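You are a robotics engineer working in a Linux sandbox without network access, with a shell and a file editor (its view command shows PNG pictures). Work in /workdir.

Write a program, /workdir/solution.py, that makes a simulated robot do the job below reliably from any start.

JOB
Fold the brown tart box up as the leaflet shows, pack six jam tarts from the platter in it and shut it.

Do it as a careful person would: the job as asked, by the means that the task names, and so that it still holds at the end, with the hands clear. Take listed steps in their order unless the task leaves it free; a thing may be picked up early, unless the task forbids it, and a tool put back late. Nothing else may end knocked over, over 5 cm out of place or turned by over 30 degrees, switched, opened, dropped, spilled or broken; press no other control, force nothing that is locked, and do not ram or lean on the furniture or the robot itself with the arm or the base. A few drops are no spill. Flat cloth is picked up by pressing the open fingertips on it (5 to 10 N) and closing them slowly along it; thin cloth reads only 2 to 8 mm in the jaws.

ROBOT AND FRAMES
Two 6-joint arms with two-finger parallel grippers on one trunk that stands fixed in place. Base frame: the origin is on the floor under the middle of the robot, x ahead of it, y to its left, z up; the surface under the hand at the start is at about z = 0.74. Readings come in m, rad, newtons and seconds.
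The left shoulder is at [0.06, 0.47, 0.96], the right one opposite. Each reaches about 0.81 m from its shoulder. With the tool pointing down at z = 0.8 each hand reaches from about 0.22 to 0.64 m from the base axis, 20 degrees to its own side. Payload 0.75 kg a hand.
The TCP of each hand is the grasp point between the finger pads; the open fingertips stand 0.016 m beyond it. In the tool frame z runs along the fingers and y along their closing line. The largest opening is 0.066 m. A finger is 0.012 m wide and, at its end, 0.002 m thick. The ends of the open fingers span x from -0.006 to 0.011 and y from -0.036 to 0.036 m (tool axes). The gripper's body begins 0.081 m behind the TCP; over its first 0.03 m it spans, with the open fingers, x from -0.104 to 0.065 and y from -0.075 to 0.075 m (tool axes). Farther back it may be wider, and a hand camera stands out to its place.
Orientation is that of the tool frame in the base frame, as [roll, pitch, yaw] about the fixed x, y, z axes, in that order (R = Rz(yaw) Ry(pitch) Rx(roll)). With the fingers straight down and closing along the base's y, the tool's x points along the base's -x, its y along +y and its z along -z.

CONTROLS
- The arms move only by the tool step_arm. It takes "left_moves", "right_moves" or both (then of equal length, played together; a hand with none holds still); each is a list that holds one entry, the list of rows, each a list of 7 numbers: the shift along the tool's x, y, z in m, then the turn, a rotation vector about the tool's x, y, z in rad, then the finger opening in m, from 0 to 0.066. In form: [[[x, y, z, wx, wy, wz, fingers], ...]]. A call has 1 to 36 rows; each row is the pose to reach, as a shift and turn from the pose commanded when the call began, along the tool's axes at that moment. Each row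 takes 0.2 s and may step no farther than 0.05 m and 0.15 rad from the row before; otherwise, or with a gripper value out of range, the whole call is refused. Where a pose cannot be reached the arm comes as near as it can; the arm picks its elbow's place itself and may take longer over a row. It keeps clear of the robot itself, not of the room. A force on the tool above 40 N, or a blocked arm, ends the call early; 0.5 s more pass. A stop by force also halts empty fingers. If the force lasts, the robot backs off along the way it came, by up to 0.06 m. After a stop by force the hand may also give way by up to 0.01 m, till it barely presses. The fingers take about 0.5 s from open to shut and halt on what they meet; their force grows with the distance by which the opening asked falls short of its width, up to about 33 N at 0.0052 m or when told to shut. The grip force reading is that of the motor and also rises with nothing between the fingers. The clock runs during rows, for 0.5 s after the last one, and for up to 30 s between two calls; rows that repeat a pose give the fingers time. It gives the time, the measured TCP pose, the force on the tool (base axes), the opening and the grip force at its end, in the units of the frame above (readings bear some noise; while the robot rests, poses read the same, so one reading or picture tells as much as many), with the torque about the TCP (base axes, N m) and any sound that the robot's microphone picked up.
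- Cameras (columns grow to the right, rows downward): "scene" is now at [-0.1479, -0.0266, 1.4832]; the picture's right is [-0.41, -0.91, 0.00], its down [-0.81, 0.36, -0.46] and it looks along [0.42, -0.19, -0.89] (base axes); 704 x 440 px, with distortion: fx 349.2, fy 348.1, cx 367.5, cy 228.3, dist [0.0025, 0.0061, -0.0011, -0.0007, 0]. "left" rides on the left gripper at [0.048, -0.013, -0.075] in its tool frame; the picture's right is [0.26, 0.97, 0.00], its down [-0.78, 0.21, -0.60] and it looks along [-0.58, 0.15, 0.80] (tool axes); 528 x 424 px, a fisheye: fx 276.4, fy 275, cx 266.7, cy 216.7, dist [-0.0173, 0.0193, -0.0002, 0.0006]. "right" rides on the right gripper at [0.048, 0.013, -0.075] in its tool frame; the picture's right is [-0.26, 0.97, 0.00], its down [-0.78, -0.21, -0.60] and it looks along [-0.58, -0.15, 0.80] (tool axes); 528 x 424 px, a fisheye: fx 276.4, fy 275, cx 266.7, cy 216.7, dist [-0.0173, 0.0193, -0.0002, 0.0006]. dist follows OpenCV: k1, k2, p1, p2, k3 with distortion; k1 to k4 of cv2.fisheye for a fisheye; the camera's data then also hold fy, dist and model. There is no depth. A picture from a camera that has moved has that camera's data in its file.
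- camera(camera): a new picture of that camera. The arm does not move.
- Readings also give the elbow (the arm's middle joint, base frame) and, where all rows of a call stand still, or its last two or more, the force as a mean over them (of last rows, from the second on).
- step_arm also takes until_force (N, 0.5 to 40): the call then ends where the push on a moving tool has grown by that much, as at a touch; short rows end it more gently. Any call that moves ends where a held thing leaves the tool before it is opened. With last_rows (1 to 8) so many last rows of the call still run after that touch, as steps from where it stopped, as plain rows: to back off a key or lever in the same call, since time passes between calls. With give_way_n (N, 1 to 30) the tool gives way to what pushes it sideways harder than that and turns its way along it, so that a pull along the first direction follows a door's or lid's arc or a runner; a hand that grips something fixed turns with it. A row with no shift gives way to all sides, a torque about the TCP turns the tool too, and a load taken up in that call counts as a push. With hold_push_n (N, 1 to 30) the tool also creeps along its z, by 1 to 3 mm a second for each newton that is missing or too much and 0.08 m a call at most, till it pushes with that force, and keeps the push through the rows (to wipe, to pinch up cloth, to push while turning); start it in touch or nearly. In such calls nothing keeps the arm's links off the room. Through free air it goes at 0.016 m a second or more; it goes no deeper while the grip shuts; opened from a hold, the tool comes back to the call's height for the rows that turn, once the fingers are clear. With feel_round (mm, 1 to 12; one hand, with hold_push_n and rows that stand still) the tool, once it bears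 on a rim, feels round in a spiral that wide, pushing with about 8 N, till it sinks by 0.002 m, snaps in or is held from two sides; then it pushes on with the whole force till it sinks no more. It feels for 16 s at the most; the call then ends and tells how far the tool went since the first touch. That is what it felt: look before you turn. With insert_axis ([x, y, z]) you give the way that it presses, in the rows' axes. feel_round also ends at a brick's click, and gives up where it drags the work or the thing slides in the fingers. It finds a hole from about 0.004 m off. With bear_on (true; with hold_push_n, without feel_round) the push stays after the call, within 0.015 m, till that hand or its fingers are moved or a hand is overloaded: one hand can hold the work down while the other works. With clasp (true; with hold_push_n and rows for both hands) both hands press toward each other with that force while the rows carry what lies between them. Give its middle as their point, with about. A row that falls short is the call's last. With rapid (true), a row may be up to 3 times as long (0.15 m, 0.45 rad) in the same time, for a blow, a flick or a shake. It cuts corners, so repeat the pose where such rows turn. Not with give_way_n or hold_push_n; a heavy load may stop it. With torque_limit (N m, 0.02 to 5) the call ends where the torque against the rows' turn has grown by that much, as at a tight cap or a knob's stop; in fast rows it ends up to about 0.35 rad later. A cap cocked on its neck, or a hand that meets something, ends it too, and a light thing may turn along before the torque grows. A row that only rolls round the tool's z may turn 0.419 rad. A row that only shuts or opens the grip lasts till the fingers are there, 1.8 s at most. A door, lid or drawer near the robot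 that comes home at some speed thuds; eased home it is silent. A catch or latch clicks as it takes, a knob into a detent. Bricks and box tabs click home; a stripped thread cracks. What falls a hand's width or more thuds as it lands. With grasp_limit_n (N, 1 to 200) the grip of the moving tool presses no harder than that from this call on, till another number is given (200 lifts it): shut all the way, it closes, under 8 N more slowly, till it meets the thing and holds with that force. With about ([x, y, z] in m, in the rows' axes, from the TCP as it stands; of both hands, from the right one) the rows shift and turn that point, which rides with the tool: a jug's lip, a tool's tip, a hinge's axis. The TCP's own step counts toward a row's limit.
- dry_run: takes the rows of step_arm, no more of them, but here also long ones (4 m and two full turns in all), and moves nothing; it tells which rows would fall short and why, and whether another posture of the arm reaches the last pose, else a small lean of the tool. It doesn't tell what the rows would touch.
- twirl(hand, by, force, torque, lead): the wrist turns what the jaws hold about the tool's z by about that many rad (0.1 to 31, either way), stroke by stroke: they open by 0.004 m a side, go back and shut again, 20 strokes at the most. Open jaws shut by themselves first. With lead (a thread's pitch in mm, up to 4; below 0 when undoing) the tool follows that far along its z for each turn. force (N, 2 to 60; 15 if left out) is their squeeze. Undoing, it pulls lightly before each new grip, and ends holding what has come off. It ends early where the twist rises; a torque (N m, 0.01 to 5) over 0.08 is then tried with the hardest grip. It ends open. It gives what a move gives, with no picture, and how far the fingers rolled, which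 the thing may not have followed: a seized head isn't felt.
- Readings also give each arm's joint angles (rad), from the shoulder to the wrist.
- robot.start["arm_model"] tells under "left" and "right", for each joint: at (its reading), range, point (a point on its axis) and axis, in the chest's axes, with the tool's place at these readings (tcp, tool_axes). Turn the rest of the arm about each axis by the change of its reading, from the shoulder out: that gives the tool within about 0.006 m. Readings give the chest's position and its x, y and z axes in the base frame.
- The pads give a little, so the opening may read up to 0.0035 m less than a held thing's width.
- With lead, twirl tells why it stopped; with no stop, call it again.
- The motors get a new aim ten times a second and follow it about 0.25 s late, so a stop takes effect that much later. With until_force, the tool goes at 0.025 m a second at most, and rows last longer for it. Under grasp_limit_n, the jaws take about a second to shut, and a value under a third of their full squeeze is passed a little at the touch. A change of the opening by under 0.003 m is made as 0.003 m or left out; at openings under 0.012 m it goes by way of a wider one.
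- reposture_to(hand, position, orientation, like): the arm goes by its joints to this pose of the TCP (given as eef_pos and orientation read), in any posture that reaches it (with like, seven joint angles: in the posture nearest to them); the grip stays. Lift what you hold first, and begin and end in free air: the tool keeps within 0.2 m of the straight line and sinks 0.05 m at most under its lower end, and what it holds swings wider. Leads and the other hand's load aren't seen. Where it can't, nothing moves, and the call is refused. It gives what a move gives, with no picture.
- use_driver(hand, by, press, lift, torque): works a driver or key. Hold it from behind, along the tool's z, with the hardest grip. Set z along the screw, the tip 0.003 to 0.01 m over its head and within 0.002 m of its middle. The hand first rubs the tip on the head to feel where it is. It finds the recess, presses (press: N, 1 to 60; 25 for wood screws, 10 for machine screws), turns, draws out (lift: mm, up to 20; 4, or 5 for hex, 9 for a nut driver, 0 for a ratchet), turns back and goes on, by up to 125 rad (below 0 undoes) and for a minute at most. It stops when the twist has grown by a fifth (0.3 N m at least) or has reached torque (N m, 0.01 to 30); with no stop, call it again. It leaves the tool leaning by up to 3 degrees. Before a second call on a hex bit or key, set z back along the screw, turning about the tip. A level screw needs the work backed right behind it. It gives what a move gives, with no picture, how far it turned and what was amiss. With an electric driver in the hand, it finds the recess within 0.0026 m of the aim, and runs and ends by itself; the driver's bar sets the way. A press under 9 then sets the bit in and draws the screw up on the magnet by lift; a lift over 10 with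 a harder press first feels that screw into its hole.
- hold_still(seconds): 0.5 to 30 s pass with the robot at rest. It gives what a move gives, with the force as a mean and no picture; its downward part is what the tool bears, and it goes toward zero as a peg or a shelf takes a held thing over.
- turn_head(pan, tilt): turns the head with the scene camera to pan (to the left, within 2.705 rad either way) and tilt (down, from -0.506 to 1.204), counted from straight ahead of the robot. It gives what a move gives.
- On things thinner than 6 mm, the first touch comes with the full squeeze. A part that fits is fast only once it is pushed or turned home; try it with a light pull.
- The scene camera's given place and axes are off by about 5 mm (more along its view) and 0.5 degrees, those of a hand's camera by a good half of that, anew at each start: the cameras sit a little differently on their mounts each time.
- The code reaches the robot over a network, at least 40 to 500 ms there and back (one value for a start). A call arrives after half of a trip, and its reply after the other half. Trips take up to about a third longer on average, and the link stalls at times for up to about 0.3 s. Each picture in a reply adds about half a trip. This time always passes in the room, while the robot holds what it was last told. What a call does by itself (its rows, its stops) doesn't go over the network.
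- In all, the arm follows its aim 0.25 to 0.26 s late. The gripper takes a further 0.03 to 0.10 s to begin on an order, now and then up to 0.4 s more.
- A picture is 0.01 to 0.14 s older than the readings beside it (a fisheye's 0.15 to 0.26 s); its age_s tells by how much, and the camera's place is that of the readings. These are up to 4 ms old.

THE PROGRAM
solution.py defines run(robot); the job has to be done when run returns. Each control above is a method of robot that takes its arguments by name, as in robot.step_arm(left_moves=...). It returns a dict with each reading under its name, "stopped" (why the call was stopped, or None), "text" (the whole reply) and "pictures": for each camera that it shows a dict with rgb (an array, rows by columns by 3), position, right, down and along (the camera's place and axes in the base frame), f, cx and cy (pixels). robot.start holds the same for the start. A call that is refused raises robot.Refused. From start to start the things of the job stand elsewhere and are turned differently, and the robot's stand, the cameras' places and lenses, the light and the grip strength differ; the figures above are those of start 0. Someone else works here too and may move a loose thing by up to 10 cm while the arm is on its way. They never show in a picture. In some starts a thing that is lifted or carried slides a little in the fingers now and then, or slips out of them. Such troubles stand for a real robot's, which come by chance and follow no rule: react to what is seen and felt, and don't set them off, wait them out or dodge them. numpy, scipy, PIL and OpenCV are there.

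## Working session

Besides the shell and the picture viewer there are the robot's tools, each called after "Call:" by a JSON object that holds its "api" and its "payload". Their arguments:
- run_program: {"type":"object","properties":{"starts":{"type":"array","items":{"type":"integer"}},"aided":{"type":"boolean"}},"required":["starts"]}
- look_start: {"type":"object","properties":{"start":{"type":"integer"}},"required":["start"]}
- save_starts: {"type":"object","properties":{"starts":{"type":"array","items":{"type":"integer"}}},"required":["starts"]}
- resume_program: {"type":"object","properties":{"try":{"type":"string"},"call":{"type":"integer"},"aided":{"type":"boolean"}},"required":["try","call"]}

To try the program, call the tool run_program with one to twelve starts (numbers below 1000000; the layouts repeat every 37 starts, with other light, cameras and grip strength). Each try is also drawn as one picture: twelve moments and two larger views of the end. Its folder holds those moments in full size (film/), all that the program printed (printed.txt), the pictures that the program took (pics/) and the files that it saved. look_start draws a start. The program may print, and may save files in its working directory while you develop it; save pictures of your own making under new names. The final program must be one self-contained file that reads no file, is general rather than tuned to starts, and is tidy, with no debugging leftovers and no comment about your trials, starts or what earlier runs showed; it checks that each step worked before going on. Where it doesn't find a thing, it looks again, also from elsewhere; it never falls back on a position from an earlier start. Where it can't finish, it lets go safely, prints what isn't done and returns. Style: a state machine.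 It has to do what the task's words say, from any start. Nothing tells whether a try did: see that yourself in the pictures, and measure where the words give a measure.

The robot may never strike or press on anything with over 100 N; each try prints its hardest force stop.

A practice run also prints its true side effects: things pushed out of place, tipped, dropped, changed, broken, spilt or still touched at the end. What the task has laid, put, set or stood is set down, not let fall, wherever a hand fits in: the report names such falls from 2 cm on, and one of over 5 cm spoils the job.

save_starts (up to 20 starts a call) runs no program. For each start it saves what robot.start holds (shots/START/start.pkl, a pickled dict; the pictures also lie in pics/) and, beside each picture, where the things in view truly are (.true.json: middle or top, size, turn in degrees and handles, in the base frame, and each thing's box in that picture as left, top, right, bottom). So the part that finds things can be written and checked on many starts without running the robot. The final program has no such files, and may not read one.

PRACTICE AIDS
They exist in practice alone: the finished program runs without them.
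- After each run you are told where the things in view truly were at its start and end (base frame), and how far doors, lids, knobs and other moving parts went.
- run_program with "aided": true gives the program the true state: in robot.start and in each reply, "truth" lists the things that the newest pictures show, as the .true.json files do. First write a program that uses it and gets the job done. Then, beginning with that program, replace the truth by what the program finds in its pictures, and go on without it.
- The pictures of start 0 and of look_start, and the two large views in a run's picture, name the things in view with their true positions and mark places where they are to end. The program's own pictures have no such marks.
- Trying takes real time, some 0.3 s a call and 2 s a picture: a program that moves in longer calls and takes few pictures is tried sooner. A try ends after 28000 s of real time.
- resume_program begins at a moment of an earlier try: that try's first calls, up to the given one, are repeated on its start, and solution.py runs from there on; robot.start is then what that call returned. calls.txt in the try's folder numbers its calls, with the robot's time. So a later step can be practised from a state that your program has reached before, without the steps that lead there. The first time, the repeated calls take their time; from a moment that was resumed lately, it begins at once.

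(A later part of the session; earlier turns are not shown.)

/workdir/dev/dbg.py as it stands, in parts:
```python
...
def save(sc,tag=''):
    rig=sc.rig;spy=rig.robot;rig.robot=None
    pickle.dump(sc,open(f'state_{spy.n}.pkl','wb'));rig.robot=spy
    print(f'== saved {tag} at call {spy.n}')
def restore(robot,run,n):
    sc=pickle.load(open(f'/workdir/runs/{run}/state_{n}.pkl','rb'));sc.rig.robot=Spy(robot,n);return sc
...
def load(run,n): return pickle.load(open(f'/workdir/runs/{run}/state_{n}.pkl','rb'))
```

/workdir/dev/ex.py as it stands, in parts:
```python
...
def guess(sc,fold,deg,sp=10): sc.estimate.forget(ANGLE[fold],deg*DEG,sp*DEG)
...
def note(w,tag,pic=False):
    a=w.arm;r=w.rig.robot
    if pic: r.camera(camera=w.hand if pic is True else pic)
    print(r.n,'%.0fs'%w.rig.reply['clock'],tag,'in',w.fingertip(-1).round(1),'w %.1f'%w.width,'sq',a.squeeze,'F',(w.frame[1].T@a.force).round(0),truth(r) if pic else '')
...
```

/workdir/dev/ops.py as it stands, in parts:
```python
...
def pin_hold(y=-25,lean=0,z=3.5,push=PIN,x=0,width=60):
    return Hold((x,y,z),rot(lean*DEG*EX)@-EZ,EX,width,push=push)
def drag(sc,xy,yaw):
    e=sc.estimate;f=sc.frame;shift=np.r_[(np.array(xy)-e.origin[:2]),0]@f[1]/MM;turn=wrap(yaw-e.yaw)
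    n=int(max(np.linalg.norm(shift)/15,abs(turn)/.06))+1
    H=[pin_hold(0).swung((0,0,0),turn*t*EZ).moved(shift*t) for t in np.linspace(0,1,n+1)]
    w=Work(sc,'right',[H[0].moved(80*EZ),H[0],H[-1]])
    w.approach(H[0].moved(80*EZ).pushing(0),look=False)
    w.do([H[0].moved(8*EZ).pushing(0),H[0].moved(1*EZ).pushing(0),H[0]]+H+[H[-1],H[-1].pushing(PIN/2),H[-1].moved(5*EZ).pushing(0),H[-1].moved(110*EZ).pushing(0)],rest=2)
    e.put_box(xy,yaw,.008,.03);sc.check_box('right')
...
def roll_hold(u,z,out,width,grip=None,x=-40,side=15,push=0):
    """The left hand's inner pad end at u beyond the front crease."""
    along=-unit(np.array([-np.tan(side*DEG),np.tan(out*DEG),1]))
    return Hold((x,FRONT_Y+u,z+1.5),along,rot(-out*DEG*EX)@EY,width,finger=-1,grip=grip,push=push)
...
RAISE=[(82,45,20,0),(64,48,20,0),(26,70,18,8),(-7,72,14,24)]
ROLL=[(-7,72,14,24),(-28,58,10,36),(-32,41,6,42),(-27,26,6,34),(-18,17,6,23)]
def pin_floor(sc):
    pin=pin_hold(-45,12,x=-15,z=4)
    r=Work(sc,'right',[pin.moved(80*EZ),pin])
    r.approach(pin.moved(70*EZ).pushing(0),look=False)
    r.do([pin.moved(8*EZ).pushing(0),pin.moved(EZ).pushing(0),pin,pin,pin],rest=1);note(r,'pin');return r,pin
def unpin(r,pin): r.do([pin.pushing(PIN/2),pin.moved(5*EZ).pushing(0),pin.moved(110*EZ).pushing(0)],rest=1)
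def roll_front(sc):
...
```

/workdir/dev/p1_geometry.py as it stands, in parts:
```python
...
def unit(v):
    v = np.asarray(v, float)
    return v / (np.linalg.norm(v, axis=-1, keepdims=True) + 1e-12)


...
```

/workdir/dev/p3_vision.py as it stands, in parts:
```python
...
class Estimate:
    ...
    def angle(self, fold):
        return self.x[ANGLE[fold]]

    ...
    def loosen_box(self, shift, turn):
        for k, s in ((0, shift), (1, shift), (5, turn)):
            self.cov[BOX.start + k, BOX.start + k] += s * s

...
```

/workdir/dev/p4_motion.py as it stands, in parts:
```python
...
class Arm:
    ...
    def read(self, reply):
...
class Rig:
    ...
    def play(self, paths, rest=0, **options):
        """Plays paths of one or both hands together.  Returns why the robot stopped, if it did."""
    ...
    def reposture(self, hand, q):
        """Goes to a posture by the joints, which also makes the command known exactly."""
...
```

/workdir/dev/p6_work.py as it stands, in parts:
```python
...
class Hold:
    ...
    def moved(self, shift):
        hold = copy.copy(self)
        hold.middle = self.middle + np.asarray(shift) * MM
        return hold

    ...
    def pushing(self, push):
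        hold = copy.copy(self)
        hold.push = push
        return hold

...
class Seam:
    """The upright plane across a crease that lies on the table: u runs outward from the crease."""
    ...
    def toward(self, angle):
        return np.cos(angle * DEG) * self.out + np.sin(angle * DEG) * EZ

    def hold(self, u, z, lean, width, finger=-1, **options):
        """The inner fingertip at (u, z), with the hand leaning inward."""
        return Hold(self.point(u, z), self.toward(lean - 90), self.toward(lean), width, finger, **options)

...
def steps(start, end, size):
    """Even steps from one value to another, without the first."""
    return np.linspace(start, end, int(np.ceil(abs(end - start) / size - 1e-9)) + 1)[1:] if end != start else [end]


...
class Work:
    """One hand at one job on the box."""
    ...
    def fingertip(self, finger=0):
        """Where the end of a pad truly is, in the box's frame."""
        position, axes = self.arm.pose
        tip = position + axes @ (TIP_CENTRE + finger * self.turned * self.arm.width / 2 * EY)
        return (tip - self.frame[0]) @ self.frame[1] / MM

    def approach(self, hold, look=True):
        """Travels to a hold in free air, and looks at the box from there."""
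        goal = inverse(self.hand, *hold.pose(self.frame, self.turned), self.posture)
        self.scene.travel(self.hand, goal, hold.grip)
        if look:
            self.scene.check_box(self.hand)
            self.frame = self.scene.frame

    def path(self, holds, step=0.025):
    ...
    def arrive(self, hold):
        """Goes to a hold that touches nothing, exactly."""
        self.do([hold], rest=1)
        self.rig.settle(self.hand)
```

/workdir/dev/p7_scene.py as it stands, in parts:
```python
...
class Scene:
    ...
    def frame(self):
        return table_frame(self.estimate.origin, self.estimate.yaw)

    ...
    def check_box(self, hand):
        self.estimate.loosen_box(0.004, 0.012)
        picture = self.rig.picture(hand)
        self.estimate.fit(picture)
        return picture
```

Call:
{"api": "resume_program", "payload": {"try": "054_start3", "call": 205, "aided": true}}

```text
start 3: the program crashed; ended at 340 s after 9 calls; force stops 0; side effects: tart box is still touched; picture: runs/055_start3/film.png
truly, at the start (base frame, m): brown tart box middle [0.439, -0.214, 0.742], turned 173.0 degrees; jam tart middle [0.573, 0.11, 0.761], turned 18.0 degrees; brown tart box inside top [0.438, -0.215, 0.743], turned 173.0 degrees; jam tart middle [0.577, 0.196, 0.761], turned 42.0 degrees; jam tart middle [0.566, 0.018, 0.761], turned 32.0 degrees; jam tart middle [0.491, 0.204, 0.761], turned 78.0 degrees; jam tart middle [0.486, 0.11, 0.761], turned 1.0 degrees; jam tart middle [0.483, 0.027, 0.761], turned 43.0 degrees; brown tart box front wall middle [0.454, -0.091, 0.742], turned to -0.1 degrees (shut 90.0, open 0.0); brown tart box right front ear middle [0.338, -0.074, 0.742], turned to 0.0 degrees (shut 90.0, open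 0.0); brown tart box wall top middle [0.458, -0.067, 0.742], turned to -0.0 degrees (shut 90.0, open 0.0); brown tart box right side middle [0.321, -0.198, 0.742], turned to 0.0 degrees (shut 90.0, open 0.0); brown tart box inner wall middle [0.461, -0.042, 0.742], turned to -0.0 degrees (shut 90.0, open 0.0); brown tart box left front ear middle [0.572, -0.104, 0.742], turned to 0.0 degrees (shut 90.0, open 0.0); brown tart box left side middle [0.556, -0.229, 0.742], turned to 0.0 degrees (shut 90.0, open 0.0); platter middle [0.529, 0.111, 0.745], turned -3.0 degrees
truly, at the end (base frame, m): brown tart box middle [0.42, -0.187, 0.741], turned 174.0 degrees; jam tart middle [0.574, 0.112, 0.761], turned 18.0 degrees; brown tart box inside top [0.42, -0.189, 0.743], turned 174.0 degrees; jam tart middle [0.579, 0.198, 0.761], turned 41.0 degrees; jam tart middle [0.566, 0.021, 0.761], turned 31.0 degrees; jam tart middle [0.492, 0.207, 0.761], turned 77.0 degrees; jam tart middle [0.487, 0.114, 0.761], turned 1.0 degrees; jam tart middle [0.483, 0.03, 0.761], turned 43.0 degrees; brown tart box back wall middle [0.408, -0.31, 0.741], turned to 0.0 degrees (shut 90.0, open 0.0); brown tart box right back ear middle [0.325, -0.288, 0.77], turned to 61.8 degrees (shut 90.0, open 0.0); brown tart box right side middle [0.316, -0.177, 0.762], turned to 67.4 degrees (shut 90.0, open 0.0); brown tart box left back ear middle [0.492, -0.302, 0.769], turned to 68.2 degrees (shut 90.0, open 0.0); brown tart box left side middle [0.524, -0.197, 0.762], turned to 70.2 degrees (shut 90.0, open 0.0); brown tart box front wall middle [0.432, -0.07, 0.756], turned to 42.6 degrees (shut 90.0, open 0.0); brown tart box right front ear middle [0.35, -0.071, 0.771], turned to 66.8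 degrees (shut 90.0, open 0.0); brown tart box lid middle [0.397, -0.427, 0.741], turned to -0.0 degrees (shut 90.0, open 0.0)
truly, parts that move: brown tart box front wall turns from 90 (shut) to 0 (open) degrees: -0.1 at the start, -0.1 to 81.6 on the way, 42.6 at the end; brown tart box right front ear turns from 90 (shut) to 0 (open) degrees: 0 at the start, 0 to 85.9 on the way, 66.8 at the end; brown tart box wall top turns from 90 (shut) to 0 (open) degrees: -0 at the start, -0 to 10.3 on the way, 1.4 at the end; brown tart box right side turns from 90 (shut) to 0 (open) degrees: 0 at the start, 0 to 69.5 on the way, 67.4 at the end; brown tart box inner wall turns from 90 (shut) to 0 (open) degrees: -0 at the start, -0 to 9.4 on the way, 1.1 at the end; brown tart box left front ear turns from 90 (shut) to 0 (open) degrees: 0 at the start, 0 to 67.5 on the way, 67.3 at the end; brown tart box left side turns from 90 (shut) to 0 (open) degrees: 0 at the start, 0 to 71.3 on the way, 70.2 at the end; brown tart box right back ear turns from 90 (shut) to 0 (open) degrees: 62 at the start, 61.8 to 62 on the way, 61.8 at the end
   look 209 0.69 [ 422.32 -211.54] -5.9 {'front': 41.1, 'top': 1.0, 'inner': 1.0, 'far side': 77.8, 'far front ear': 66.8, 'far back ear': 66.4, 'near side': 70.0, 'near front ear': 65.5, 'near back ear': 62.2} | near side=67.4 near back ear=61.8 far side=70.2 near front ear=67.0 front=43.6 top=1.4 far back ear=68.2 inner=1.1 box=[0.42, -0.215] -6.0 tilt 0
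   look 212 0.67 [ 421.5  -182.12] -5.2 {'front': 40.6, 'top': 1.1, 'inner': 1.0, 'far side': 77.8, 'far front ear': 66.8, 'far back ear': 66.4, 'near side': 69.9, 'near front ear': 65.5, 'near back ear': 62.2} | near side=67.4 near front ear=66.8 front=42.6 top=1.4 far side=70.2 inner=1.1 far front ear=67.3 near back ear=61.8 far back ear=68.2 box=[0.42, -0.187] -6.0 tilt 0
== saved  at call 212
214 340s pin in [-44.7 -48.9   4.4] w 59.7 sq 0.1 F [-3. -3. 23.] 
Traceback (most recent call last):
  File "solution.py", line 11, in run
    roll_front(sc)
    ~~~~~~~~~~^^^^
  File "/workdir/dev/ops.py", line 102, in roll_front
    w=Work(sc,'left',[roll_hold(95,110,20,0)]+[roll_hold(*k) for k in RAISE+ROLL])
  File "/workdir/dev/p6_work.py", line 103, in __init__
    raise Trouble(f"the {hand} hand can't work where the box stands")
lib.Trouble: the left hand can't work where the box stands
```

```bash
cd /workdir; ls runs | tail -4; cat solution.py; tail -n +56 dev/ops.py; cat > /tmp/t.py <<'E'
import sys;sys.path.insert(0,'/workdir/dev')
from ops import *
sc=load('055_start3',212)
why('left',[roll_hold(95,110,20,0)]+[roll_hold(*k) for k in RAISE+ROLL],sc.frame,sc.obstacles)
E
python /tmp/t.py
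```

```text
052_start3
053_start3
054_start3
055_start3
import sys;sys.path.insert(0,'/workdir/dev')
from ops import *
def run(robot):
    sc=restore(robot,'054_start3',205);e=sc.estimate;rig=sc.rig
    a=rig.arms['right'];P,R=a.aimed_pose
    rig.play({'right':[(q,None,0) for q in follow('right',a.aimed_joints,line((P,R),(P+.11*EZ,R)))]},2)
    for k in ('top','inner'): guess(sc,k,1,2)
    guess(sc,'front',44,4);e.put_box((.422,-.21),-6*DEG,.005,.02)
    sc.travel('left',HOME['left']);sc.check_box('right')
    drag(sc,(.41,-.165),-5*DEG);save(sc)
    roll_front(sc)
    guess(sc,n,68,8);sc.estimate.loosen_box(.005,.02);sc.check_box('right')

def pin_hold(y=-25,lean=0,z=3.5,push=PIN,x=0,width=60):
    return Hold((x,y,z),rot(lean*DEG*EX)@-EZ,EX,width,push=push)
def drag(sc,xy,yaw):
    e=sc.estimate;f=sc.frame;shift=np.r_[(np.array(xy)-e.origin[:2]),0]@f[1]/MM;turn=wrap(yaw-e.yaw)
    n=int(max(np.linalg.norm(shift)/15,abs(turn)/.06))+1
    H=[pin_hold(0).swung((0,0,0),turn*t*EZ).moved(shift*t) for t in np.linspace(0,1,n+1)]
    w=Work(sc,'right',[H[0].moved(80*EZ),H[0],H[-1]])
    w.approach(H[0].moved(80*EZ).pushing(0),look=False)
    w.do([H[0].moved(8*EZ).pushing(0),H[0].moved(1*EZ).pushing(0),H[0]]+H+[H[-1],H[-1].pushing(PIN/2),H[-1].moved(5*EZ).pushing(0),H[-1].moved(110*EZ).pushing(0)],rest=2)
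    e.put_box(xy,yaw,.008,.03);sc.check_box('right')
def side_hold(sc,s,y,lean,width,r=17,**o):
    a=sc.estimate.angle(('far' if s>0 else 'near')+' side');up=np.cos(a)*s*EX+np.sin(a)*EZ
    return Hold(np.array([s*SIDE_X,y,1.5])+r*up,-(np.cos(lean*DEG)*up+np.sin(lean*DEG)*EY),cross(up,EY),width,**o)
def pitch(sc,s,end,most,push=16,lean=-15):
    y=end*76;piv=(0,FRONT_Y if end>0 else BACK_Y,1.5)
    shut=side_hold(sc,s,y,end*lean,3,grip=0);op=side_hold(sc,s,y,end*lean,24)
    def at(a): return shut.swung(piv,-end*a*DEG*EX).pushing(push*min(1,a/15))
    w=Work(sc,'right',[op.drawn_back(70),op,at(most/2),at(most)])
    w.approach(op.drawn_back(70));w.do([op]+[shut]*4,rest=1);note(w,'grip',True)
    w.do([at(a) for a in steps(0,most/2,5)],rest=1);note(w,'half','scene')
    w.do([at(a) for a in steps(most/2,most,5)],rest=1);note(w,'most','scene')
    w.do([at(a) for a in steps(most,0,6)]+[op]*3+[op.drawn_back(70)],rest=2)
    guess(sc,'front' if end>0 else 'back',25,10);sc.estimate.loosen_box(.008,.03);sc.check_box('right')

def roll_hold(u,z,out,width,grip=None,x=-40,side=15,push=0):
    """The left hand's inner pad end at u beyond the front crease."""
    along=-unit(np.array([-np.tan(side*DEG),np.tan(out*DEG),1]))
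    return Hold((x,FRONT_Y+u,z+1.5),along,rot(-out*DEG*EX)@EY,width,finger=-1,grip=grip,push=push)
def table(rows,size=12):
    rows=np.array(rows,float);out=[rows[0]]
    for a,b in zip(rows,rows[1:]):
        n=int(np.ceil(np.hypot(*(b-a)[:2])/size));out+=[a+(b-a)*k/n for k in range(1,n+1)]
    return out
RAISE=[(82,45,20,0),(64,48,20,0),(26,70,18,8),(-7,72,14,24)]
ROLL=[(-7,72,14,24),(-28,58,10,36),(-32,41,6,42),(-27,26,6,34),(-18,17,6,23)]
def pin_floor(sc):
    pin=pin_hold(-45,12,x=-15,z=4)
    r=Work(sc,'right',[pin.moved(80*EZ),pin])
    r.approach(pin.moved(70*EZ).pushing(0),look=False)
    r.do([pin.moved(8*EZ).pushing(0),pin.moved(EZ).pushing(0),pin,pin,pin],rest=1);note(r,'pin');return r,pin
def unpin(r,pin): r.do([pin.pushing(PIN/2),pin.moved(5*EZ).pushing(0),pin.moved(110*EZ).pushing(0)],rest=1)
def roll_front(sc):
    e=sc.estimate;rig=sc.rig
    r,pin=pin_floor(sc)
    w=Work(sc,'left',[roll_hold(95,110,20,0)]+[roll_hold(*k) for k in RAISE+ROLL])
    w.approach(roll_hold(95,110,20,0));w.arrive(roll_hold(*RAISE[0]));note(w,'start',True)
    w.do([roll_hold(*k) for k in table(RAISE)],rest=1);note(w,'raised',True)
    T=table(ROLL,8)
    w.do([roll_hold(*k) for k in T[:5]],rest=1);note(w,'over',True)
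    w.do([roll_hold(*k) for k in T[5:8]],rest=1);note(w,'level',True)
    w.do([roll_hold(*k) for k in T[8:]],rest=1);note(w,'down',True)
    w.do([roll_hold(-12,15,6,16,10)]+[roll_hold(-8.3,14,6,9.8,0)]*4,rest=1);note(w,'squeeze',True)
    w.do([roll_hold(-8.3,14,a,9.8,0) for a in (3,0)],rest=1);note(w,'lean',True)
    w.do([roll_hold(-20,14,6,30)]*3+[roll_hold(-20,110,6,30)],rest=2)
    for k in ('front','top','inner'): guess(sc,k,90,3)
    note(w,'free',True);unpin(r,pin);note(w,'scene','scene');save(sc)
left 1 reach 0.602 q4 0.56..1.28 margin [1.96 0.   0.12 2.88 0.91 2.  ] gaps [103.67  34.37] 
left 1 reach 0.602 q4 -1.28..-0.56 margin [ 1.96  0.    0.12 -0.27  0.55  0.71] gaps [103.67  34.37] 
left -1 reach 0.598 q4 0.55..1.23 margin [1.95 0.04 0.23 2.87 0.96 0.73] gaps [56.82 34.37] 
left -1 reach 0.598 q4 -1.23..-0.55 margin [ 1.95  0.04  0.23 -0.27  0.6   1.98] gaps [56.82 34.37] 
```

```bash
cd /workdir; cat > solution.py <<'E'
import sys;sys.path.insert(0,'/workdir/dev')
from ops import *
def test(sc,shift,mode):
    e=sc.estimate;shift=np.array([*shift,0.]);n=int(np.linalg.norm(shift)/12)+1
    H=[pin_hold(0).moved(shift*t) for t in np.linspace(0,1,n+1)]
    w=Work(sc,'right',[H[0].moved(80*EZ),H[0],H[-1]])
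    w.approach(H[0].moved(60*EZ).pushing(0),look=False)
    w.do([H[0].moved(8*EZ).pushing(0),H[0].moved(1*EZ).pushing(0),H[0].pushing(12 if mode=='hp' else PIN)],rest=1);t0=w.fingertip();note(w,'down',True)
    if mode=='pin': w.do(H,rest=2)
    elif mode=='hp': print(sc.rig.play({'right':w.path([h.pushing(0) for h in H])},2,hold_push_n=10));print(sc.rig.reply['text'][:300])
    else: w.do([h.pushing(np.r_[unit(shift)[:2]*mode*.3,-mode]) for h in H],rest=2)
    d=w.fingertip()-t0;note(w,f'{mode} want {shift} tip moved {d}',True)
    w.do([H[0].moved(d+5*EZ).pushing(0),H[0].moved(d+60*EZ).pushing(0)],rest=2)
    if mode=='hp': sc.rig.reposture('right',w.arm.aimed_joints)
    e.x[BOX.start:BOX.start+2]+=(w.frame[1]@d*MM)[:2]
def run(robot):
    sc=restore(robot,'055_start3',212)
    for mode in ('pin',20,'hp'):
        test(sc,(0,-50),mode);test(sc,(-30,50),mode);test(sc,(30,0),mode)
E
```

```text
(no output)
```

Call:
{"api": "resume_program", "payload": {"try": "055_start3", "call": 212, "aided": true}}

```text
start 3: the program ran to its end; ended at 411 s after 57 calls; force stops 0; side effects: none; picture: runs/056_start3/film.png
truly, at the start (base frame, m): brown tart box middle [0.439, -0.214, 0.742], turned 173.0 degrees; jam tart middle [0.573, 0.11, 0.761], turned 18.0 degrees; brown tart box inside top [0.438, -0.215, 0.743], turned 173.0 degrees; jam tart middle [0.577, 0.196, 0.761], turned 42.0 degrees; jam tart middle [0.566, 0.018, 0.761], turned 32.0 degrees; jam tart middle [0.491, 0.204, 0.761], turned 78.0 degrees; jam tart middle [0.486, 0.11, 0.761], turned 1.0 degrees; jam tart middle [0.483, 0.027, 0.761], turned 43.0 degrees; brown tart box front wall middle [0.454, -0.091, 0.742], turned to -0.1 degrees (shut 90.0, open 0.0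); brown tart box right front ear middle [0.338, -0.074, 0.742], turned to 0.0 degrees (shut 90.0, open 0.0); brown tart box wall top middle [0.458, -0.067, 0.742], turned to -0.0 degrees (shut 90.0, open 0.0); brown tart box right side middle [0.321, -0.198, 0.742], turned to 0.0 degrees (shut 90.0, open 0.0); brown tart box inner wall middle [0.461, -0.042, 0.742], turned to -0.0 degrees (shut 90.0, open 0.0); brown tart box left front ear middle [0.572, -0.104, 0.742], turned to 0.0 degrees (shut 90.0, open 0.0); brown tart box left side middle [0.556, -0.229, 0.742], turned to 0.0 degrees (shut 90.0, open 0.0); platter middle [0.529, 0.111, 0.745], turned -3.0 degrees
truly, at the end (base frame, m): brown tart box middle [0.442, -0.155, 0.742], turned 176.0 degrees; jam tart middle [0.574, 0.112, 0.761], turned 18.0 degrees; brown tart box inside top [0.442, -0.157, 0.743], turned 176.0 degrees; jam tart middle [0.579, 0.198, 0.761], turned 41.0 degrees; jam tart middle [0.566, 0.021, 0.761], turned 31.0 degrees; jam tart middle [0.492, 0.207, 0.761], turned 77.0 degrees; jam tart middle [0.487, 0.114, 0.761], turned 1.0 degrees; jam tart middle [0.483, 0.03, 0.761], turned 43.0 degrees; brown tart box right side middle [0.337, -0.148, 0.762], turned to 67.4 degrees (shut 90.0, open 0.0); brown tart box left side middle [0.545, -0.162, 0.762], turned to 70.2 degrees (shut 90.0, open 0.0); brown tart box left back ear middle [0.517, -0.267, 0.769], turned to 68.0 degrees (shut 90.0, open 0.0); brown tart box back wall middle [0.434, -0.278, 0.741], turned to -0.0 degrees (shut 90.0, open 0.0); brown tart box front wall middle [0.45, -0.037, 0.756], turned to 40.9 degrees (shut 90.0, open 0.0); brown tart box right back ear middle [0.35, -0.259, 0.77], turned to 61.7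 degrees (shut 90.0, open 0.0); brown tart box right front ear middle [0.367, -0.041, 0.771], turned to 66.4 degrees (shut 90.0, open 0.0); brown tart box left front ear middle [0.529, -0.052, 0.77], turned to 66.9 degrees (shut 90.0, open 0.0)
truly, parts that move: brown tart box front wall turns from 90 (shut) to 0 (open) degrees: -0.1 at the start, -0.1 to 43.7 on the way, 40.9 at the end; brown tart box right front ear turns from 90 (shut) to 0 (open) degrees: 0 at the start, 0 to 67 on the way, 66.4 at the end; brown tart box wall top turns from 90 (shut) to 0 (open) degrees: -0 at the start, -0 to 1.4 on the way, 1.3 at the end; brown tart box right side turns from 90 (shut) to 0 (open) degrees: 0 at the start, 0 to 67.4 on the way, 67.4 at the end; brown tart box inner wall turns from 90 (shut) to 0 (open) degrees: -0 at the start, -0 to 1.1 on the way, 1.1 at the end; brown tart box left front ear turns from 90 (shut) to 0 (open) degrees: 0 at the start, 0 to 67.5 on the way, 66.9 at the end; brown tart box left side turns from 90 (shut) to 0 (open) degrees: 0 at the start, 0 to 70.2 on the way, 70.2 at the end; brown tart box back wall turns from 90 (shut) to 0 (open) degrees: 0 at the start, 0 to 0.1 on the way, -0 at the end
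ar back ear=61.7 near front ear=66.4 far front ear=67.0 top=1.3 box=[0.425, -0.176] -3.0 tilt 0
251 388s down in [-31.   -0.3   3.3] w 59.7 sq 0.0 F [-1. -2. 10.] near side=67.4 far side=70.2 front=41.2 near back ear=61.7 far back ear=68.0 near front ear=66.4 far front ear=67.0 top=1.3 box=[0.425, -0.176] -3.0 tilt 0
None
clock: 390.2
left_eef_pos: [0.3284, 0.446, 1.0516]
left_orientation: [-3.122, -0.007, 3.14]
left_ft_force: [-0.1, 1.4, 0.9]
left_mean force: [0.31, -0.18, 0.21]
left_torque: [-0.02, 0.01, -0.04]
left_grip_width: 0.03
left_gripper_force: 0.1
left_joint angles: [0.073, -0.291, 0.0, 1.906, 0.021, 1.532
253 390s hp want [  0. -50.   0.] tip moved [  3.7  -32.66   1.01] in [-27.5 -33.2   3.4] w 60.0 sq 0.9 F [ 0.  6. 11.] near side=67.4 far side=70.2 near back ear=61.7 far back ear=68.0 front=41.1 near front ear=66.4 far front ear=67.0 top=1.3 box=[0.425, -0.204] -3.0 tilt 0
258 397s down in [-31.4  -1.    3.3] w 60.0 sq 0.1 F [-2. -2. 10.] near side=67.4 far side=70.2 near back ear=61.7 far back ear=68.0 front=41.1 near front ear=66.4 far front ear=67.0 top=1.3 box=[0.426, -0.204] -3.0 tilt 0
None
clock: 399.3
left_eef_pos: [0.3284, 0.446, 1.0517]
left_orientation: [-3.122, -0.005, 3.14]
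left_ft_force: [0.2, -0.4, 0.0]
left_mean force: [0.74, -0.45, 0.09]
left_torque: [0.03, 0.01, 0.01]
left_grip_width: 0.03
left_gripper_force: 0.1
left_joint angles: [0.073, -0.291, 0.0, 1.906, 0.021, 1.532, 
260 399s hp want [-30.  50.   0.] tip moved [-16.05  45.63   0.78] in [-47.1  45.1   3.6] w 59.5 sq 0.1 F [ 0. -6. 10.] near side=67.4 far side=70.2 front=41.0 near back ear=61.7 far back ear=68.0 near front ear=66.4 top=1.3 far front ear=66.9 box=[0.417, -0.16] -2.0 tilt 0
265 406s down in [-31.1  -2.    3.8] w 60.0 sq 0.2 F [-1. -1.  8.] near side=67.4 far side=70.2 front=41.0 near back ear=61.7 far back ear=68.0 near front ear=66.4 far front ear=66.9 top=1.3 box=[0.417, -0.16] -2.0 tilt 0
None
clock: 407.9
left_eef_pos: [0.3283, 0.446, 1.0517]
left_orientation: [-3.122, -0.005, 3.141]
left_ft_force: [0.5, 0.2, 0.7]
left_mean force: [-0.02, -0.14, 0.05]
left_torque: [0.01, -0.01, -0.02]
left_grip_width: 0.03
left_gripper_force: 0.0
left_joint angles: [0.073, -0.291, 0.0, 1.906, 0.021, 1.53
267 408s hp want [30.  0.  0.] tip moved [26.92  8.99 -0.02] in [-4.4  6.8  3.6] w 60.5 sq 3.1 F [-7. -3. 11.] near side=67.4 far side=70.2 front=40.9 far back ear=68.0 near back ear=61.7 near front ear=66.4 far front ear=66.9 top=1.3 box=[0.441, -0.155] -4.0 tilt 0
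```

```bash
cd /workdir; grep -E "down|want" runs/056_start3/printed.txt | sed -E 's/(near|far) [a-z ]+=[-0-9.]+ ?//g' | cut -c1-200
```

```text
215 340s down in [-29.8  -2.6   3.4] w 59.7 sq 0.0 F [-2. -3. 24.] front=42.6 top=1.4 box=[0.42, -0.187] -6.0 tilt 0
217 342s pin want [  0. -50.   0.] tip moved [ -7.05 -32.86   0.26] in [-37.  -35.7   3.4] w 60.0 sq 0.1 F [ 0.  7. 14.] front=42.3 top=1.3 box=[0.411, -0.218] -5.0 tilt 0
221 348s down in [-32.2  -2.2   3.4] w 60.0 sq 0.0 F [-2. -3. 22.] front=42.3 top=1.3 box=[0.41, -0.219] -5.0 tilt 0
223 350s pin want [-30.  50.   0.] tip moved [-11.74  31.61   0.34] in [-43.6  30.3   3.7] w 59.5 sq 0.1 F [ 3. -9. 21.] front=41.9 top=1.3 box=[0.402, -0.19] -4.0 tilt 0
227 356s down in [-30.2  -2.    3.4] w 59.7 sq 0.1 F [-3. -4. 21.] front=41.9 top=1.3 box=[0.401, -0.187] -4.0 tilt 0
229 358s pin want [30.  0.  0.] tip moved [17.04  6.63  0.2 ] in [-12.5   4.2   3.8] w 58.5 sq 0.0 F [-10.  -5.  23.] front=41.7 top=1.3 box=[0.417, -0.181] -4.0 tilt 0
233 364s down in [-31.3  -1.6   3.5] w 59.5 sq 0.1 F [-4. -5. 22.] front=41.7 top=1.3 box=[0.419, -0.181] -5.0 tilt 0
235 366s 20 want [  0. -50.   0.] tip moved [  1.64 -50.47  -0.14] in [-29.7 -52.4   3.3] w 59.7 sq 0.1 F [1. 5. 7.] front=41.5 top=1.3 box=[0.416, -0.224] -4.0 tilt 0
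239 372s down in [-30.8  -3.1   3.2] w 59.5 sq 0.0 F [-1. -0. 23.] front=41.5 top=1.3 box=[0.416, -0.225] -4.0 tilt 0
241 374s 20 want [-30.  50.   0.] tip moved [-25.23  49.35   0.45] in [-56.   46.6   3.6] w 59.5 sq 0.0 F [ 2. -7. 16.] front=41.2 top=1.3 box=[0.399, -0.178] -3.0 tilt 0
245 380s down in [-30.8  -2.8   3.7] w 60.0 sq 0.0 F [-1. -3. 24.] front=41.2 top=1.3 box=[0.399, -0.178] -3.0 tilt 0
247 382s 20 want [30.  0.  0.] tip moved [28.12  5.1  -0.32] in [-3.   2.1  3.4] w 60.5 sq 2.2 F [-9. -2. 16.] front=41.2 top=1.3 box=[0.425, -0.176] -3.0 tilt 0
251 388s down in [-31.   -0.3   3.3] w 59.7 sq 0.0 F [-1. -2. 10.] front=41.2 top=1.3 box=[0.425, -0.176] -3.0 tilt 0
253 390s hp want [  0. -50.   0.] tip moved [  3.7  -32.66   1.01] in [-27.5 -33.2   3.4] w 60.0 sq 0.9 F [ 0.  6. 11.] front=41.1 top=1.3 box=[0.425, -0.204] -3.0 tilt 0
258 397s down in [-31.4  -1.    3.3] w 60.0 sq 0.1 F [-2. -2. 10.] front=41.1 top=1.3 box=[0.426, -0.204] -3.0 tilt 0
260 399s hp want [-30.  50.   0.] tip moved [-16.05  45.63   0.78] in [-47.1  45.1   3.6] w 59.5 sq 0.1 F [ 0. -6. 10.] front=41.0 top=1.3 box=[0.417, -0.16] -2.0 tilt 0
265 406s down in [-31.1  -2.    3.8] w 60.0 sq 0.2 F [-1. -1.  8.] front=41.0 top=1.3 box=[0.417, -0.16] -2.0 tilt 0
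267 408s hp want [30.  0.  0.] tip moved [26.92  8.99 -0.02] in [-4.4  6.8  3.6] w 60.5 sq 3.1 F [-7. -3. 11.] front=40.9 top=1.3 box=[0.441, -0.155] -4.0 tilt 0
```

```bash
cd /workdir/dev; python - <<'E'
s=open('ops.py').read()
s=s.replace("H[0]]+H+[H[-1],H[-1].pushing(PIN/2)","H[0]]+[h.pushing(np.r_[unit(shift)[:2]*7,-21]) for h in H+H[-1:]]+[H[-1].pushing(PIN/2)")
open('ops.py','w').write(s)
E
cat > ../solution.py <<'E'
import sys;sys.path.insert(0,'/workdir/dev')
from ops import *
def run(robot):
    sc=restore(robot,'055_start3',212)
    drag(sc,(.40,-.152),-5*DEG);save(sc)
    roll_front(sc)
E
```

```text
(no output)
```

Call:
{"api": "resume_program", "payload": {"try": "055_start3", "call": 212, "aided": true}}

```text
start 3: the program ran to its end; ended at 376 s after 29 calls; force stops 0; side effects: none; picture: runs/057_start3/film.png
truly, at the start (base frame, m): brown tart box middle [0.439, -0.214, 0.742], turned 173.0 degrees; jam tart middle [0.573, 0.11, 0.761], turned 18.0 degrees; brown tart box inside top [0.438, -0.215, 0.743], turned 173.0 degrees; jam tart middle [0.577, 0.196, 0.761], turned 42.0 degrees; jam tart middle [0.566, 0.018, 0.761], turned 32.0 degrees; jam tart middle [0.491, 0.204, 0.761], turned 78.0 degrees; jam tart middle [0.486, 0.11, 0.761], turned 1.0 degrees; jam tart middle [0.483, 0.027, 0.761], turned 43.0 degrees; brown tart box front wall middle [0.454, -0.091, 0.742], turned to -0.1 degrees (shut 90.0, open 0.0); brown tart box right front ear middle [0.338, -0.074, 0.742], turned to 0.0 degrees (shut 90.0, open 0.0); brown tart box wall top middle [0.458, -0.067, 0.742], turned to -0.0 degrees (shut 90.0, open 0.0); brown tart box right side middle [0.321, -0.198, 0.742], turned to 0.0 degrees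 (shut 90.0, open 0.0); brown tart box inner wall middle [0.461, -0.042, 0.742], turned to -0.0 degrees (shut 90.0, open 0.0); brown tart box left front ear middle [0.572, -0.104, 0.742], turned to 0.0 degrees (shut 90.0, open 0.0); brown tart box left side middle [0.556, -0.229, 0.742], turned to 0.0 degrees (shut 90.0, open 0.0); platter middle [0.529, 0.111, 0.745], turned -3.0 degrees
truly, at the end (base frame, m): brown tart box middle [0.407, -0.161, 0.742], turned 176.0 degrees; jam tart middle [0.574, 0.112, 0.761], turned 18.0 degrees; brown tart box inside top [0.407, -0.162, 0.743], turned 176.0 degrees; jam tart middle [0.566, 0.021, 0.761], turned 31.0 degrees; jam tart middle [0.492, 0.207, 0.761], turned 77.0 degrees; jam tart middle [0.487, 0.114, 0.761], turned 1.0 degrees; jam tart middle [0.483, 0.03, 0.761], turned 43.0 degrees; brown tart box inner wall middle [0.416, -0.039, 0.806], turned to 1.4 degrees (shut 90.0, open 0.0); brown tart box wall top middle [0.417, -0.036, 0.781], turned to 36.5 degrees (shut 90.0, open 0.0); brown tart box right front ear middle [0.338, -0.052, 0.77], turned to 78.8 degrees (shut 90.0, open 0.0); brown tart box front wall middle [0.416, -0.048, 0.76], turned to 57.6 degrees (shut 90.0, open 0.0); brown tart box right back ear middle [0.317, -0.264, 0.768], turned to 61.8 degrees (shut 90.0, open 0.0); brown tart box back wall middle [0.398, -0.283, 0.742], turned to 0.0 degrees (shut 90.0, open 0.0); brown tart box right side middle [0.305, -0.153, 0.762], turned to 73.2 degrees (shut 90.0, open 0.0); brown tart box left back ear middle [0.479, -0.273, 0.767], turned to 68.1 degrees (shut 90.0, open 0.0); brown tart box left front ear middle [0.49, -0.063, 0.768], turned to 79.5 degrees (shut 90.0, open 0.0)
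truly, parts that move: brown tart box front wall turns from 90 (shut) to 0 (open) degrees: -0.1 at the start, -0.1 to 103 on the way, 57.6 at the end; brown tart box right front ear turns from 90 (shut) to 0 (open) degrees: 0 at the start, 0 to 140.8 on the way, 78.8 at the end; brown tart box wall top turns from 90 (shut) to 0 (open) degrees: -0 at the start, -0 to 68.9 on the way, 36.5 at the end; brown tart box right side turns from 90 (shut) to 0 (open) degrees: 0 at the start, 0 to 73.8 on the way, 73.2 at the end; brown tart box inner wall turns from 90 (shut) to 0 (open) degrees: -0 at the start, -0 to 12.6 on the way, 1.4 at the end; brown tart box left front ear turns from 90 (shut) to 0 (open) degrees: 0 at the start, 0 to 79.5 on the way, 79.5 at the end; brown tart box left side turns from 90 (shut) to 0 (open) degrees: 0 at the start, 0 to 70.2 on the way, 70.2 at the end; brown tart box right back ear turns from 90 (shut) to 0 (open) degrees: 61.8 at the start, 61.8 to 61.8 on the way, 61.8 at the end
r front ear': 65.5, 'near back ear': 62.2} | near side=67.4 far side=70.2 front=42.2 near back ear=61.8 near front ear=66.7 top=1.3 far back ear=68.1 far front ear=67.2 box=[0.407, -0.16] -4.0 tilt 0
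== saved  at call 215
217 347s pin in [-46.4 -46.8   4.4] w 59.7 sq 0.0 F [-5. -4. 23.] 
   look 219 0.92 [ 408.2  -154.35] -4.1 {'front': 41.1, 'top': 2.6, 'inner': 2.3, 'far side': 77.7, 'far front ear': 66.8, 'far back ear': 66.4, 'near side': 69.9, 'near front ear': 65.5, 'near back ear': 62.2} | near back ear=61.8 inner=1.1 near side=67.4 far back ear=68.1 top=1.3 far side=70.2 near front ear=66.7 box=[0.407, -0.16] -4.0 tilt 0
225 357s start in [-41.  184.2  44.8] w 0.0 sq 25.4 F [ 0. -0.  2.] inner=1.1 top=1.3 near back ear=61.8 front=42.2 near front ear=66.7 near side=67.4 far back ear=68.1 box=[0.407, -0.16] -4.0 tilt 0
227 360s raised in [-34.   99.6  75. ] w 23.2 sq 0.1 F [-3.  7.  3.] inner=4.9 top=5.7 near front ear=90.1 front=89.3 near back ear=61.8 near side=67.2 far back ear=68.1 box=[0.407, -0.161] -4.0 tilt 0
229 362s over in [-33.8  74.9  66.8] w 35.5 sq 0.1 F [-4.  8.  6.] inner=11.9 top=24.1 front=100.3 near front ear=120.5 near back ear=61.8 near side=65.7 far back ear=68.1 box=[0.407, -0.161] -4.0 tilt 0
231 364s level in [-33.8  65.7  57.5] w 40.3 sq 0.1 F [-3.  5.  9.] top=44.3 inner=11.5 front=102.8 near front ear=132.9 near back ear=61.8 near side=66.1 far back ear=68.1 box=[0.407, -0.161] -4.0 tilt 0
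233 366s down in [-33.6  65.5  53.4] w 23.8 sq 2.5 F [ 1. -4. 21.] top=51.7 inner=12.6 front=102.9 near front ear=140.8 near back ear=61.8 near side=70.2 far back ear=68.1 box=[0.407, -0.161] -4.0 tilt 0
235 368s squeeze in [-33.8  79.3  53.3] w 0.0 sq 25.3 F [ 3. -7. 13.] inner=9.9 top=67.1 near front ear=126.8 front=89.7 near back ear=61.8 near side=71.3 far back ear=68.1 box=[0.407, -0.16] -4.0 tilt 0
237 370s lean in [-33.9  77.6  52.6] w 0.0 sq 25.8 F [-0. -0. 17.] inner=9.1 top=68.9 near front ear=130.7 front=91.3 near back ear=61.8 near side=73.8 far back ear=68.1 box=[0.407, -0.16] -4.0 tilt 0
239 373s free in [-35.7  84.2 111.8] w 30.0 sq 0.0 F [ 0. -0. -2.] inner=1.4 near back ear=61.8 top=36.5 near side=73.2 near front ear=78.8 far back ear=68.1 front=57.6 box=[0.407, -0.16] -4.0 tilt 0
241 375s scene in [-35.5  83.9 113.3] w 30.0 sq 0.1 F [ 1. -0. -1.] inner=1.4 top=36.5 near front ear=78.8 front=57.6 near back ear=61.8 near side=73.2 far back ear=68.1 far front ear=79.5 box=[0.407, -0.161] -4.0 tilt 0
== saved  at call 241
```

```bash
cd /workdir/dev
cat >> ops.py <<'E'

def press_over(sc,seam,length,most,hand='right'):
    inset=length-3
    tip=seam.toward(most)*(.66*length)+1.5*seam.toward(most-90)+inset*seam.out-1.5*EZ
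    w1=np.linalg.norm(tip);l1=np.arctan2(tip[2],tip@seam.out)/DEG;w0=min(66,inset+25);wm=inset*1.22
    def pinned(lean,width,grip=None,push=PIN,z=3.5): return seam.hold(-inset,z,lean,width,grip=grip,push=push)
    w=Work(sc,hand,[pinned(0,w0,z=75),pinned(0,w0),pinned(l1,wm),pinned(l1,w1)])
    w.approach(pinned(0,w0,push=0,z=75),look=False);w.arrive(pinned(0,w0,push=0,z=8))
    lean_in=[pinned(l1*t,w0+(wm-w0)*t) for t in np.linspace(0,1,7)]
    w.do([pinned(0,w0,push=0,z=4),lean_in[0]]+lean_in);note(w,'leant',True)
    w.do([pinned(l1,a,a-1.5) for a in steps(wm,w1,4)],rest=2);note(w,'pressed %.1f %.1f'%(l1,w1),True)
    w.do([pinned(l1,a) for a in steps(w1,wm,8)]+lean_in[::-1]+[pinned(0,w0,push=PIN/2),pinned(0,w0,push=0,z=6),pinned(0,w0,push=0,z=90)],rest=2)
E
cat > ../solution.py <<'E'
import sys;sys.path.insert(0,'/workdir/dev')
from ops import *
def run(robot):
    sc=restore(robot,'050_start3',121)
    for s,n,m in ((1,'far',152),(-1,'near',158)):
        press_over(sc,Seam(s*SIDE_X,0,s*EX),43.5,m);guess(sc,n+' side',85,5);sc.estimate.loosen_box(.004,.01);sc.check_box('right');save(sc)
E
```

```text
(no output)
```

Call:
{"api": "resume_program", "payload": {"try": "050_start3", "call": 121, "aided": true}}

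```text
start 3: the program ran to its end; ended at 228 s after 25 calls; force stops 0; side effects: none; picture: runs/058_start3/film.png
truly, at the start (base frame, m): brown tart box middle [0.439, -0.214, 0.742], turned 173.0 degrees; jam tart middle [0.573, 0.11, 0.761], turned 18.0 degrees; brown tart box inside top [0.438, -0.215, 0.743], turned 173.0 degrees; jam tart middle [0.577, 0.196, 0.761], turned 42.0 degrees; jam tart middle [0.566, 0.018, 0.761], turned 32.0 degrees; jam tart middle [0.491, 0.204, 0.761], turned 78.0 degrees; jam tart middle [0.486, 0.11, 0.761], turned 1.0 degrees; jam tart middle [0.483, 0.027, 0.761], turned 43.0 degrees; brown tart box front wall middle [0.454, -0.091, 0.742], turned to -0.1 degrees (shut 90.0, open 0.0); brown tart box right front ear middle [0.338, -0.074, 0.742], turned to 0.0 degrees (shut 90.0, open 0.0); brown tart box wall top middle [0.458, -0.067, 0.742], turned to -0.0 degrees (shut 90.0, open 0.0); brown tart box right side middle [0.321, -0.198, 0.742], turned to 0.0 degrees (shut 90.0, open 0.0); brown tart box inner wall middle [0.461, -0.042, 0.742], turned to -0.0 degrees (shut 90.0, open 0.0); brown tart box left front ear middle [0.572, -0.104, 0.742], turned to 0.0 degrees (shut 90.0, open 0.0); brown tart box left side middle [0.556, -0.229, 0.742], turned to 0.0 degrees (shut 90.0, open 0.0); platter middle [0.529, 0.111, 0.745], turned -3.0 degrees
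truly, at the end (base frame, m): brown tart box middle [0.426, -0.213, 0.742], turned 172.0 degrees; jam tart middle [0.573, 0.11, 0.761], turned 18.0 degrees; brown tart box inside top [0.426, -0.215, 0.743], turned 172.0 degrees; jam tart middle [0.577, 0.196, 0.761], turned 41.0 degrees; jam tart middle [0.566, 0.019, 0.761], turned 32.0 degrees; jam tart middle [0.491, 0.204, 0.761], turned 78.0 degrees; jam tart middle [0.486, 0.111, 0.761], turned 1.0 degrees; jam tart middle [0.483, 0.027, 0.761], turned 43.0 degrees; brown tart box right side middle [0.326, -0.2, 0.763], turned to 78.9 degrees (shut 90.0, open 0.0); brown tart box right front ear middle [0.343, -0.076, 0.763], turned to -0.4 degrees (shut 90.0, open 0.0); brown tart box right back ear middle [0.309, -0.321, 0.762], turned to -2.0 degrees (shut 90.0, open 0.0); brown tart box front wall middle [0.442, -0.091, 0.742], turned to 0.3 degrees (shut 90.0, open 0.0); brown tart box back wall middle [0.41, -0.335, 0.742], turned to 0.1 degrees (shut 90.0, open 0.0); brown tart box wall top middle [0.446, -0.066, 0.742], turned to -0.0 degrees (shut 90.0, open 0.0); brown tart box left side middle [0.526, -0.226, 0.763], turned to 79.7 degrees (shut 90.0, open 0.0); brown tart box inner wall middle [0.449, -0.042, 0.742], turned to 0.0 degrees (shut 90.0, open 0.0)
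truly, parts that move: brown tart box front wall turns from 90 (shut) to 0 (open) degrees: -0.1 at the start, -0.1 to 0.5 on the way, 0.3 at the end; brown tart box right front ear turns from 90 (shut) to 0 (open) degrees: 0 at the start, -11.2 to 0.2 on the way, -0.4 at the end; brown tart box wall top turns from 90 (shut) to 0 (open) degrees: -0 at the start, -0 to -0 on the way, -0 at the end; brown tart box right side turns from 90 (shut) to 0 (open) degrees: 0 at the start, 0 to 142.3 on the way, 78.9 at the end; brown tart box inner wall turns from 90 (shut) to 0 (open) degrees: -0 at the start, -0 to -0 on the way, 0 at the end; brown tart box left front ear turns from 90 (shut) to 0 (open) degrees: 0 at the start, -6.1 to 0 on the way, -0.2 at the end; brown tart box left side turns from 90 (shut) to 0 (open) degrees: 0 at the start, 0 to 139.4 on the way, 79.7 at the end; brown tart box right back ear turns from 90 (shut) to 0 (open) degrees: 19.7 at the start, -11.6 to 33.6 on the way, -2 at the end
130 201s leant in [56.8  0.2  4.3] w 48.5 sq 0.1 F [-3. -2. 20.] far side=105.7 far front ear=-1.0 far back ear=3.2 near side=73.0 box=[0.427, -0.214] -8.0 tilt 0
132 204s pressed 40.0 20.7 in [62.1 -0.6  5.5] w 21.5 sq 6.3 F [ 5.  2. 15.] far side=139.4 far front ear=-6.1 far back ear=-6.2 near side=73.0 box=[0.427, -0.214] -8.0 tilt 0
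   look 134 0.72 [ 421.96 -208.34] -7.2 {'far side': 78.9, 'far back ear': 9.8, 'near side': 70.9, 'near back ear': 9.9} | far side=79.8 far back ear=2.2 near side=72.9 box=[0.421, -0.214] -7.0 tilt 0
== saved  at call 134
142 220s leant in [-58.1  -1.2   4. ] w 47.0 sq 0.0 F [-5. -5. 23.] near side=102.3 near front ear=-0.9 near back ear=8.2 far side=79.8 box=[0.42, -0.214] -7.0 tilt 0
144 223s pressed 36.4 17.9 in [-63.4  -0.7   5.2] w 19.0 sq 9.9 F [-8. -6. 25.] near side=142.3 near front ear=-11.2 near back ear=-11.6 front=0.5 far side=79.8 box=[0.42, -0.214] -7.0 tilt 0
   look 146 0.50 [ 419.75 -207.94] -6.5 {'far side': 78.6, 'far back ear': 9.8, 'near side': 85.0, 'near back ear': 9.9} | near side=78.9 near front ear=-0.4 near back ear=-2.0 front=0.3 far side=79.7 box=[0.426, -0.213] -8.0 tilt 0
== saved  at call 146
```

```bash
cd /workdir/dev; cat >> ops.py <<'E'

def chain_hold(t1,t2,t3,out,force,rho=33,lead=0,x=-53,width=None,grip=None):
    d=lambda a: np.array([np.cos(a*DEG),np.sin(a*DEG)])
    tot=t1+t2+t3;P=43*d(t1)+6.8*d(t1+t2)+rho*d(tot)+(1.5+lead)*d(tot-90)
    P[0]+=3*np.clip((180-tot)/50,0,1)
    if width is None: width=np.clip(6-P[0],0,66)
    n=d(tot+90)*force
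    return roll_hold(P[0],P[1],out,width,grip,x=x,push=np.array([0,n[0],n[1]]))
def blend(rows,size=9):
    rows=np.array(rows,float);out=[rows[0]]
    for a,b in zip(rows,rows[1:]):
        n=int(np.ceil(abs((b-a)[:3].sum())/size));out+=[a+(b-a)*k/n for k in range(1,n+1)]
    return out
def roll2(sc):
    e=sc.estimate;rig=sc.rig
    r,pin=pin_floor(sc)
    t=[e.angle(k)/DEG for k in ('front','top','inner')]
    K=[(*t,16,0),(72,42,5,14,2),(85,52,8,12,4),(88,70,12,9,7),(90,75,30,6,10),(90,80,55,6,10),(90,85,75,6,8)]
    first=chain_hold(*K[0],lead=10)
    w=Work(sc,'left',[first.moved(50*EZ)]+[chain_hold(*k) for k in K])
    w.approach(first.moved(50*EZ));w.arrive(first);note(w,'start',True)
    w.do([chain_hold(*k) for k in blend(K[:3])],rest=1);note(w,'145',True)
    for i in (2,3,4,5):
        w.do([chain_hold(*k) for k in blend(K[i:i+2])],rest=1);note(w,'%d'%sum(K[i+1][:3]),True)
    w.do([roll_hold(-12,13,6,16,10,x=-53)]+[roll_hold(-8.3,12,6,9.8,0,x=-53)]*4,rest=1);note(w,'squeeze',True)
    w.do([roll_hold(-8.3,12,a,9.8,0,x=-53) for a in (3,0)],rest=1);note(w,'lean',True)
    w.do([roll_hold(-20,14,6,30,x=-53)]*3+[roll_hold(-20,110,6,30,x=-53)],rest=2)
    for k in ('front','top','inner'): guess(sc,k,90,3)
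    note(w,'free',True);unpin(r,pin);note(w,'scene','scene');save(sc)
E
cat > ../solution.py <<'E'
import sys;sys.path.insert(0,'/workdir/dev')
from ops import *
def run(robot):
    sc=restore(robot,'057_start3',241)
    for k,v in (('front',57),('top',36),('inner',1),('near front ear',79),('far front ear',79),('near side',73),('far side',70)): guess(sc,k,v,3)
    roll2(sc)
E
```

```text
(no output)
```

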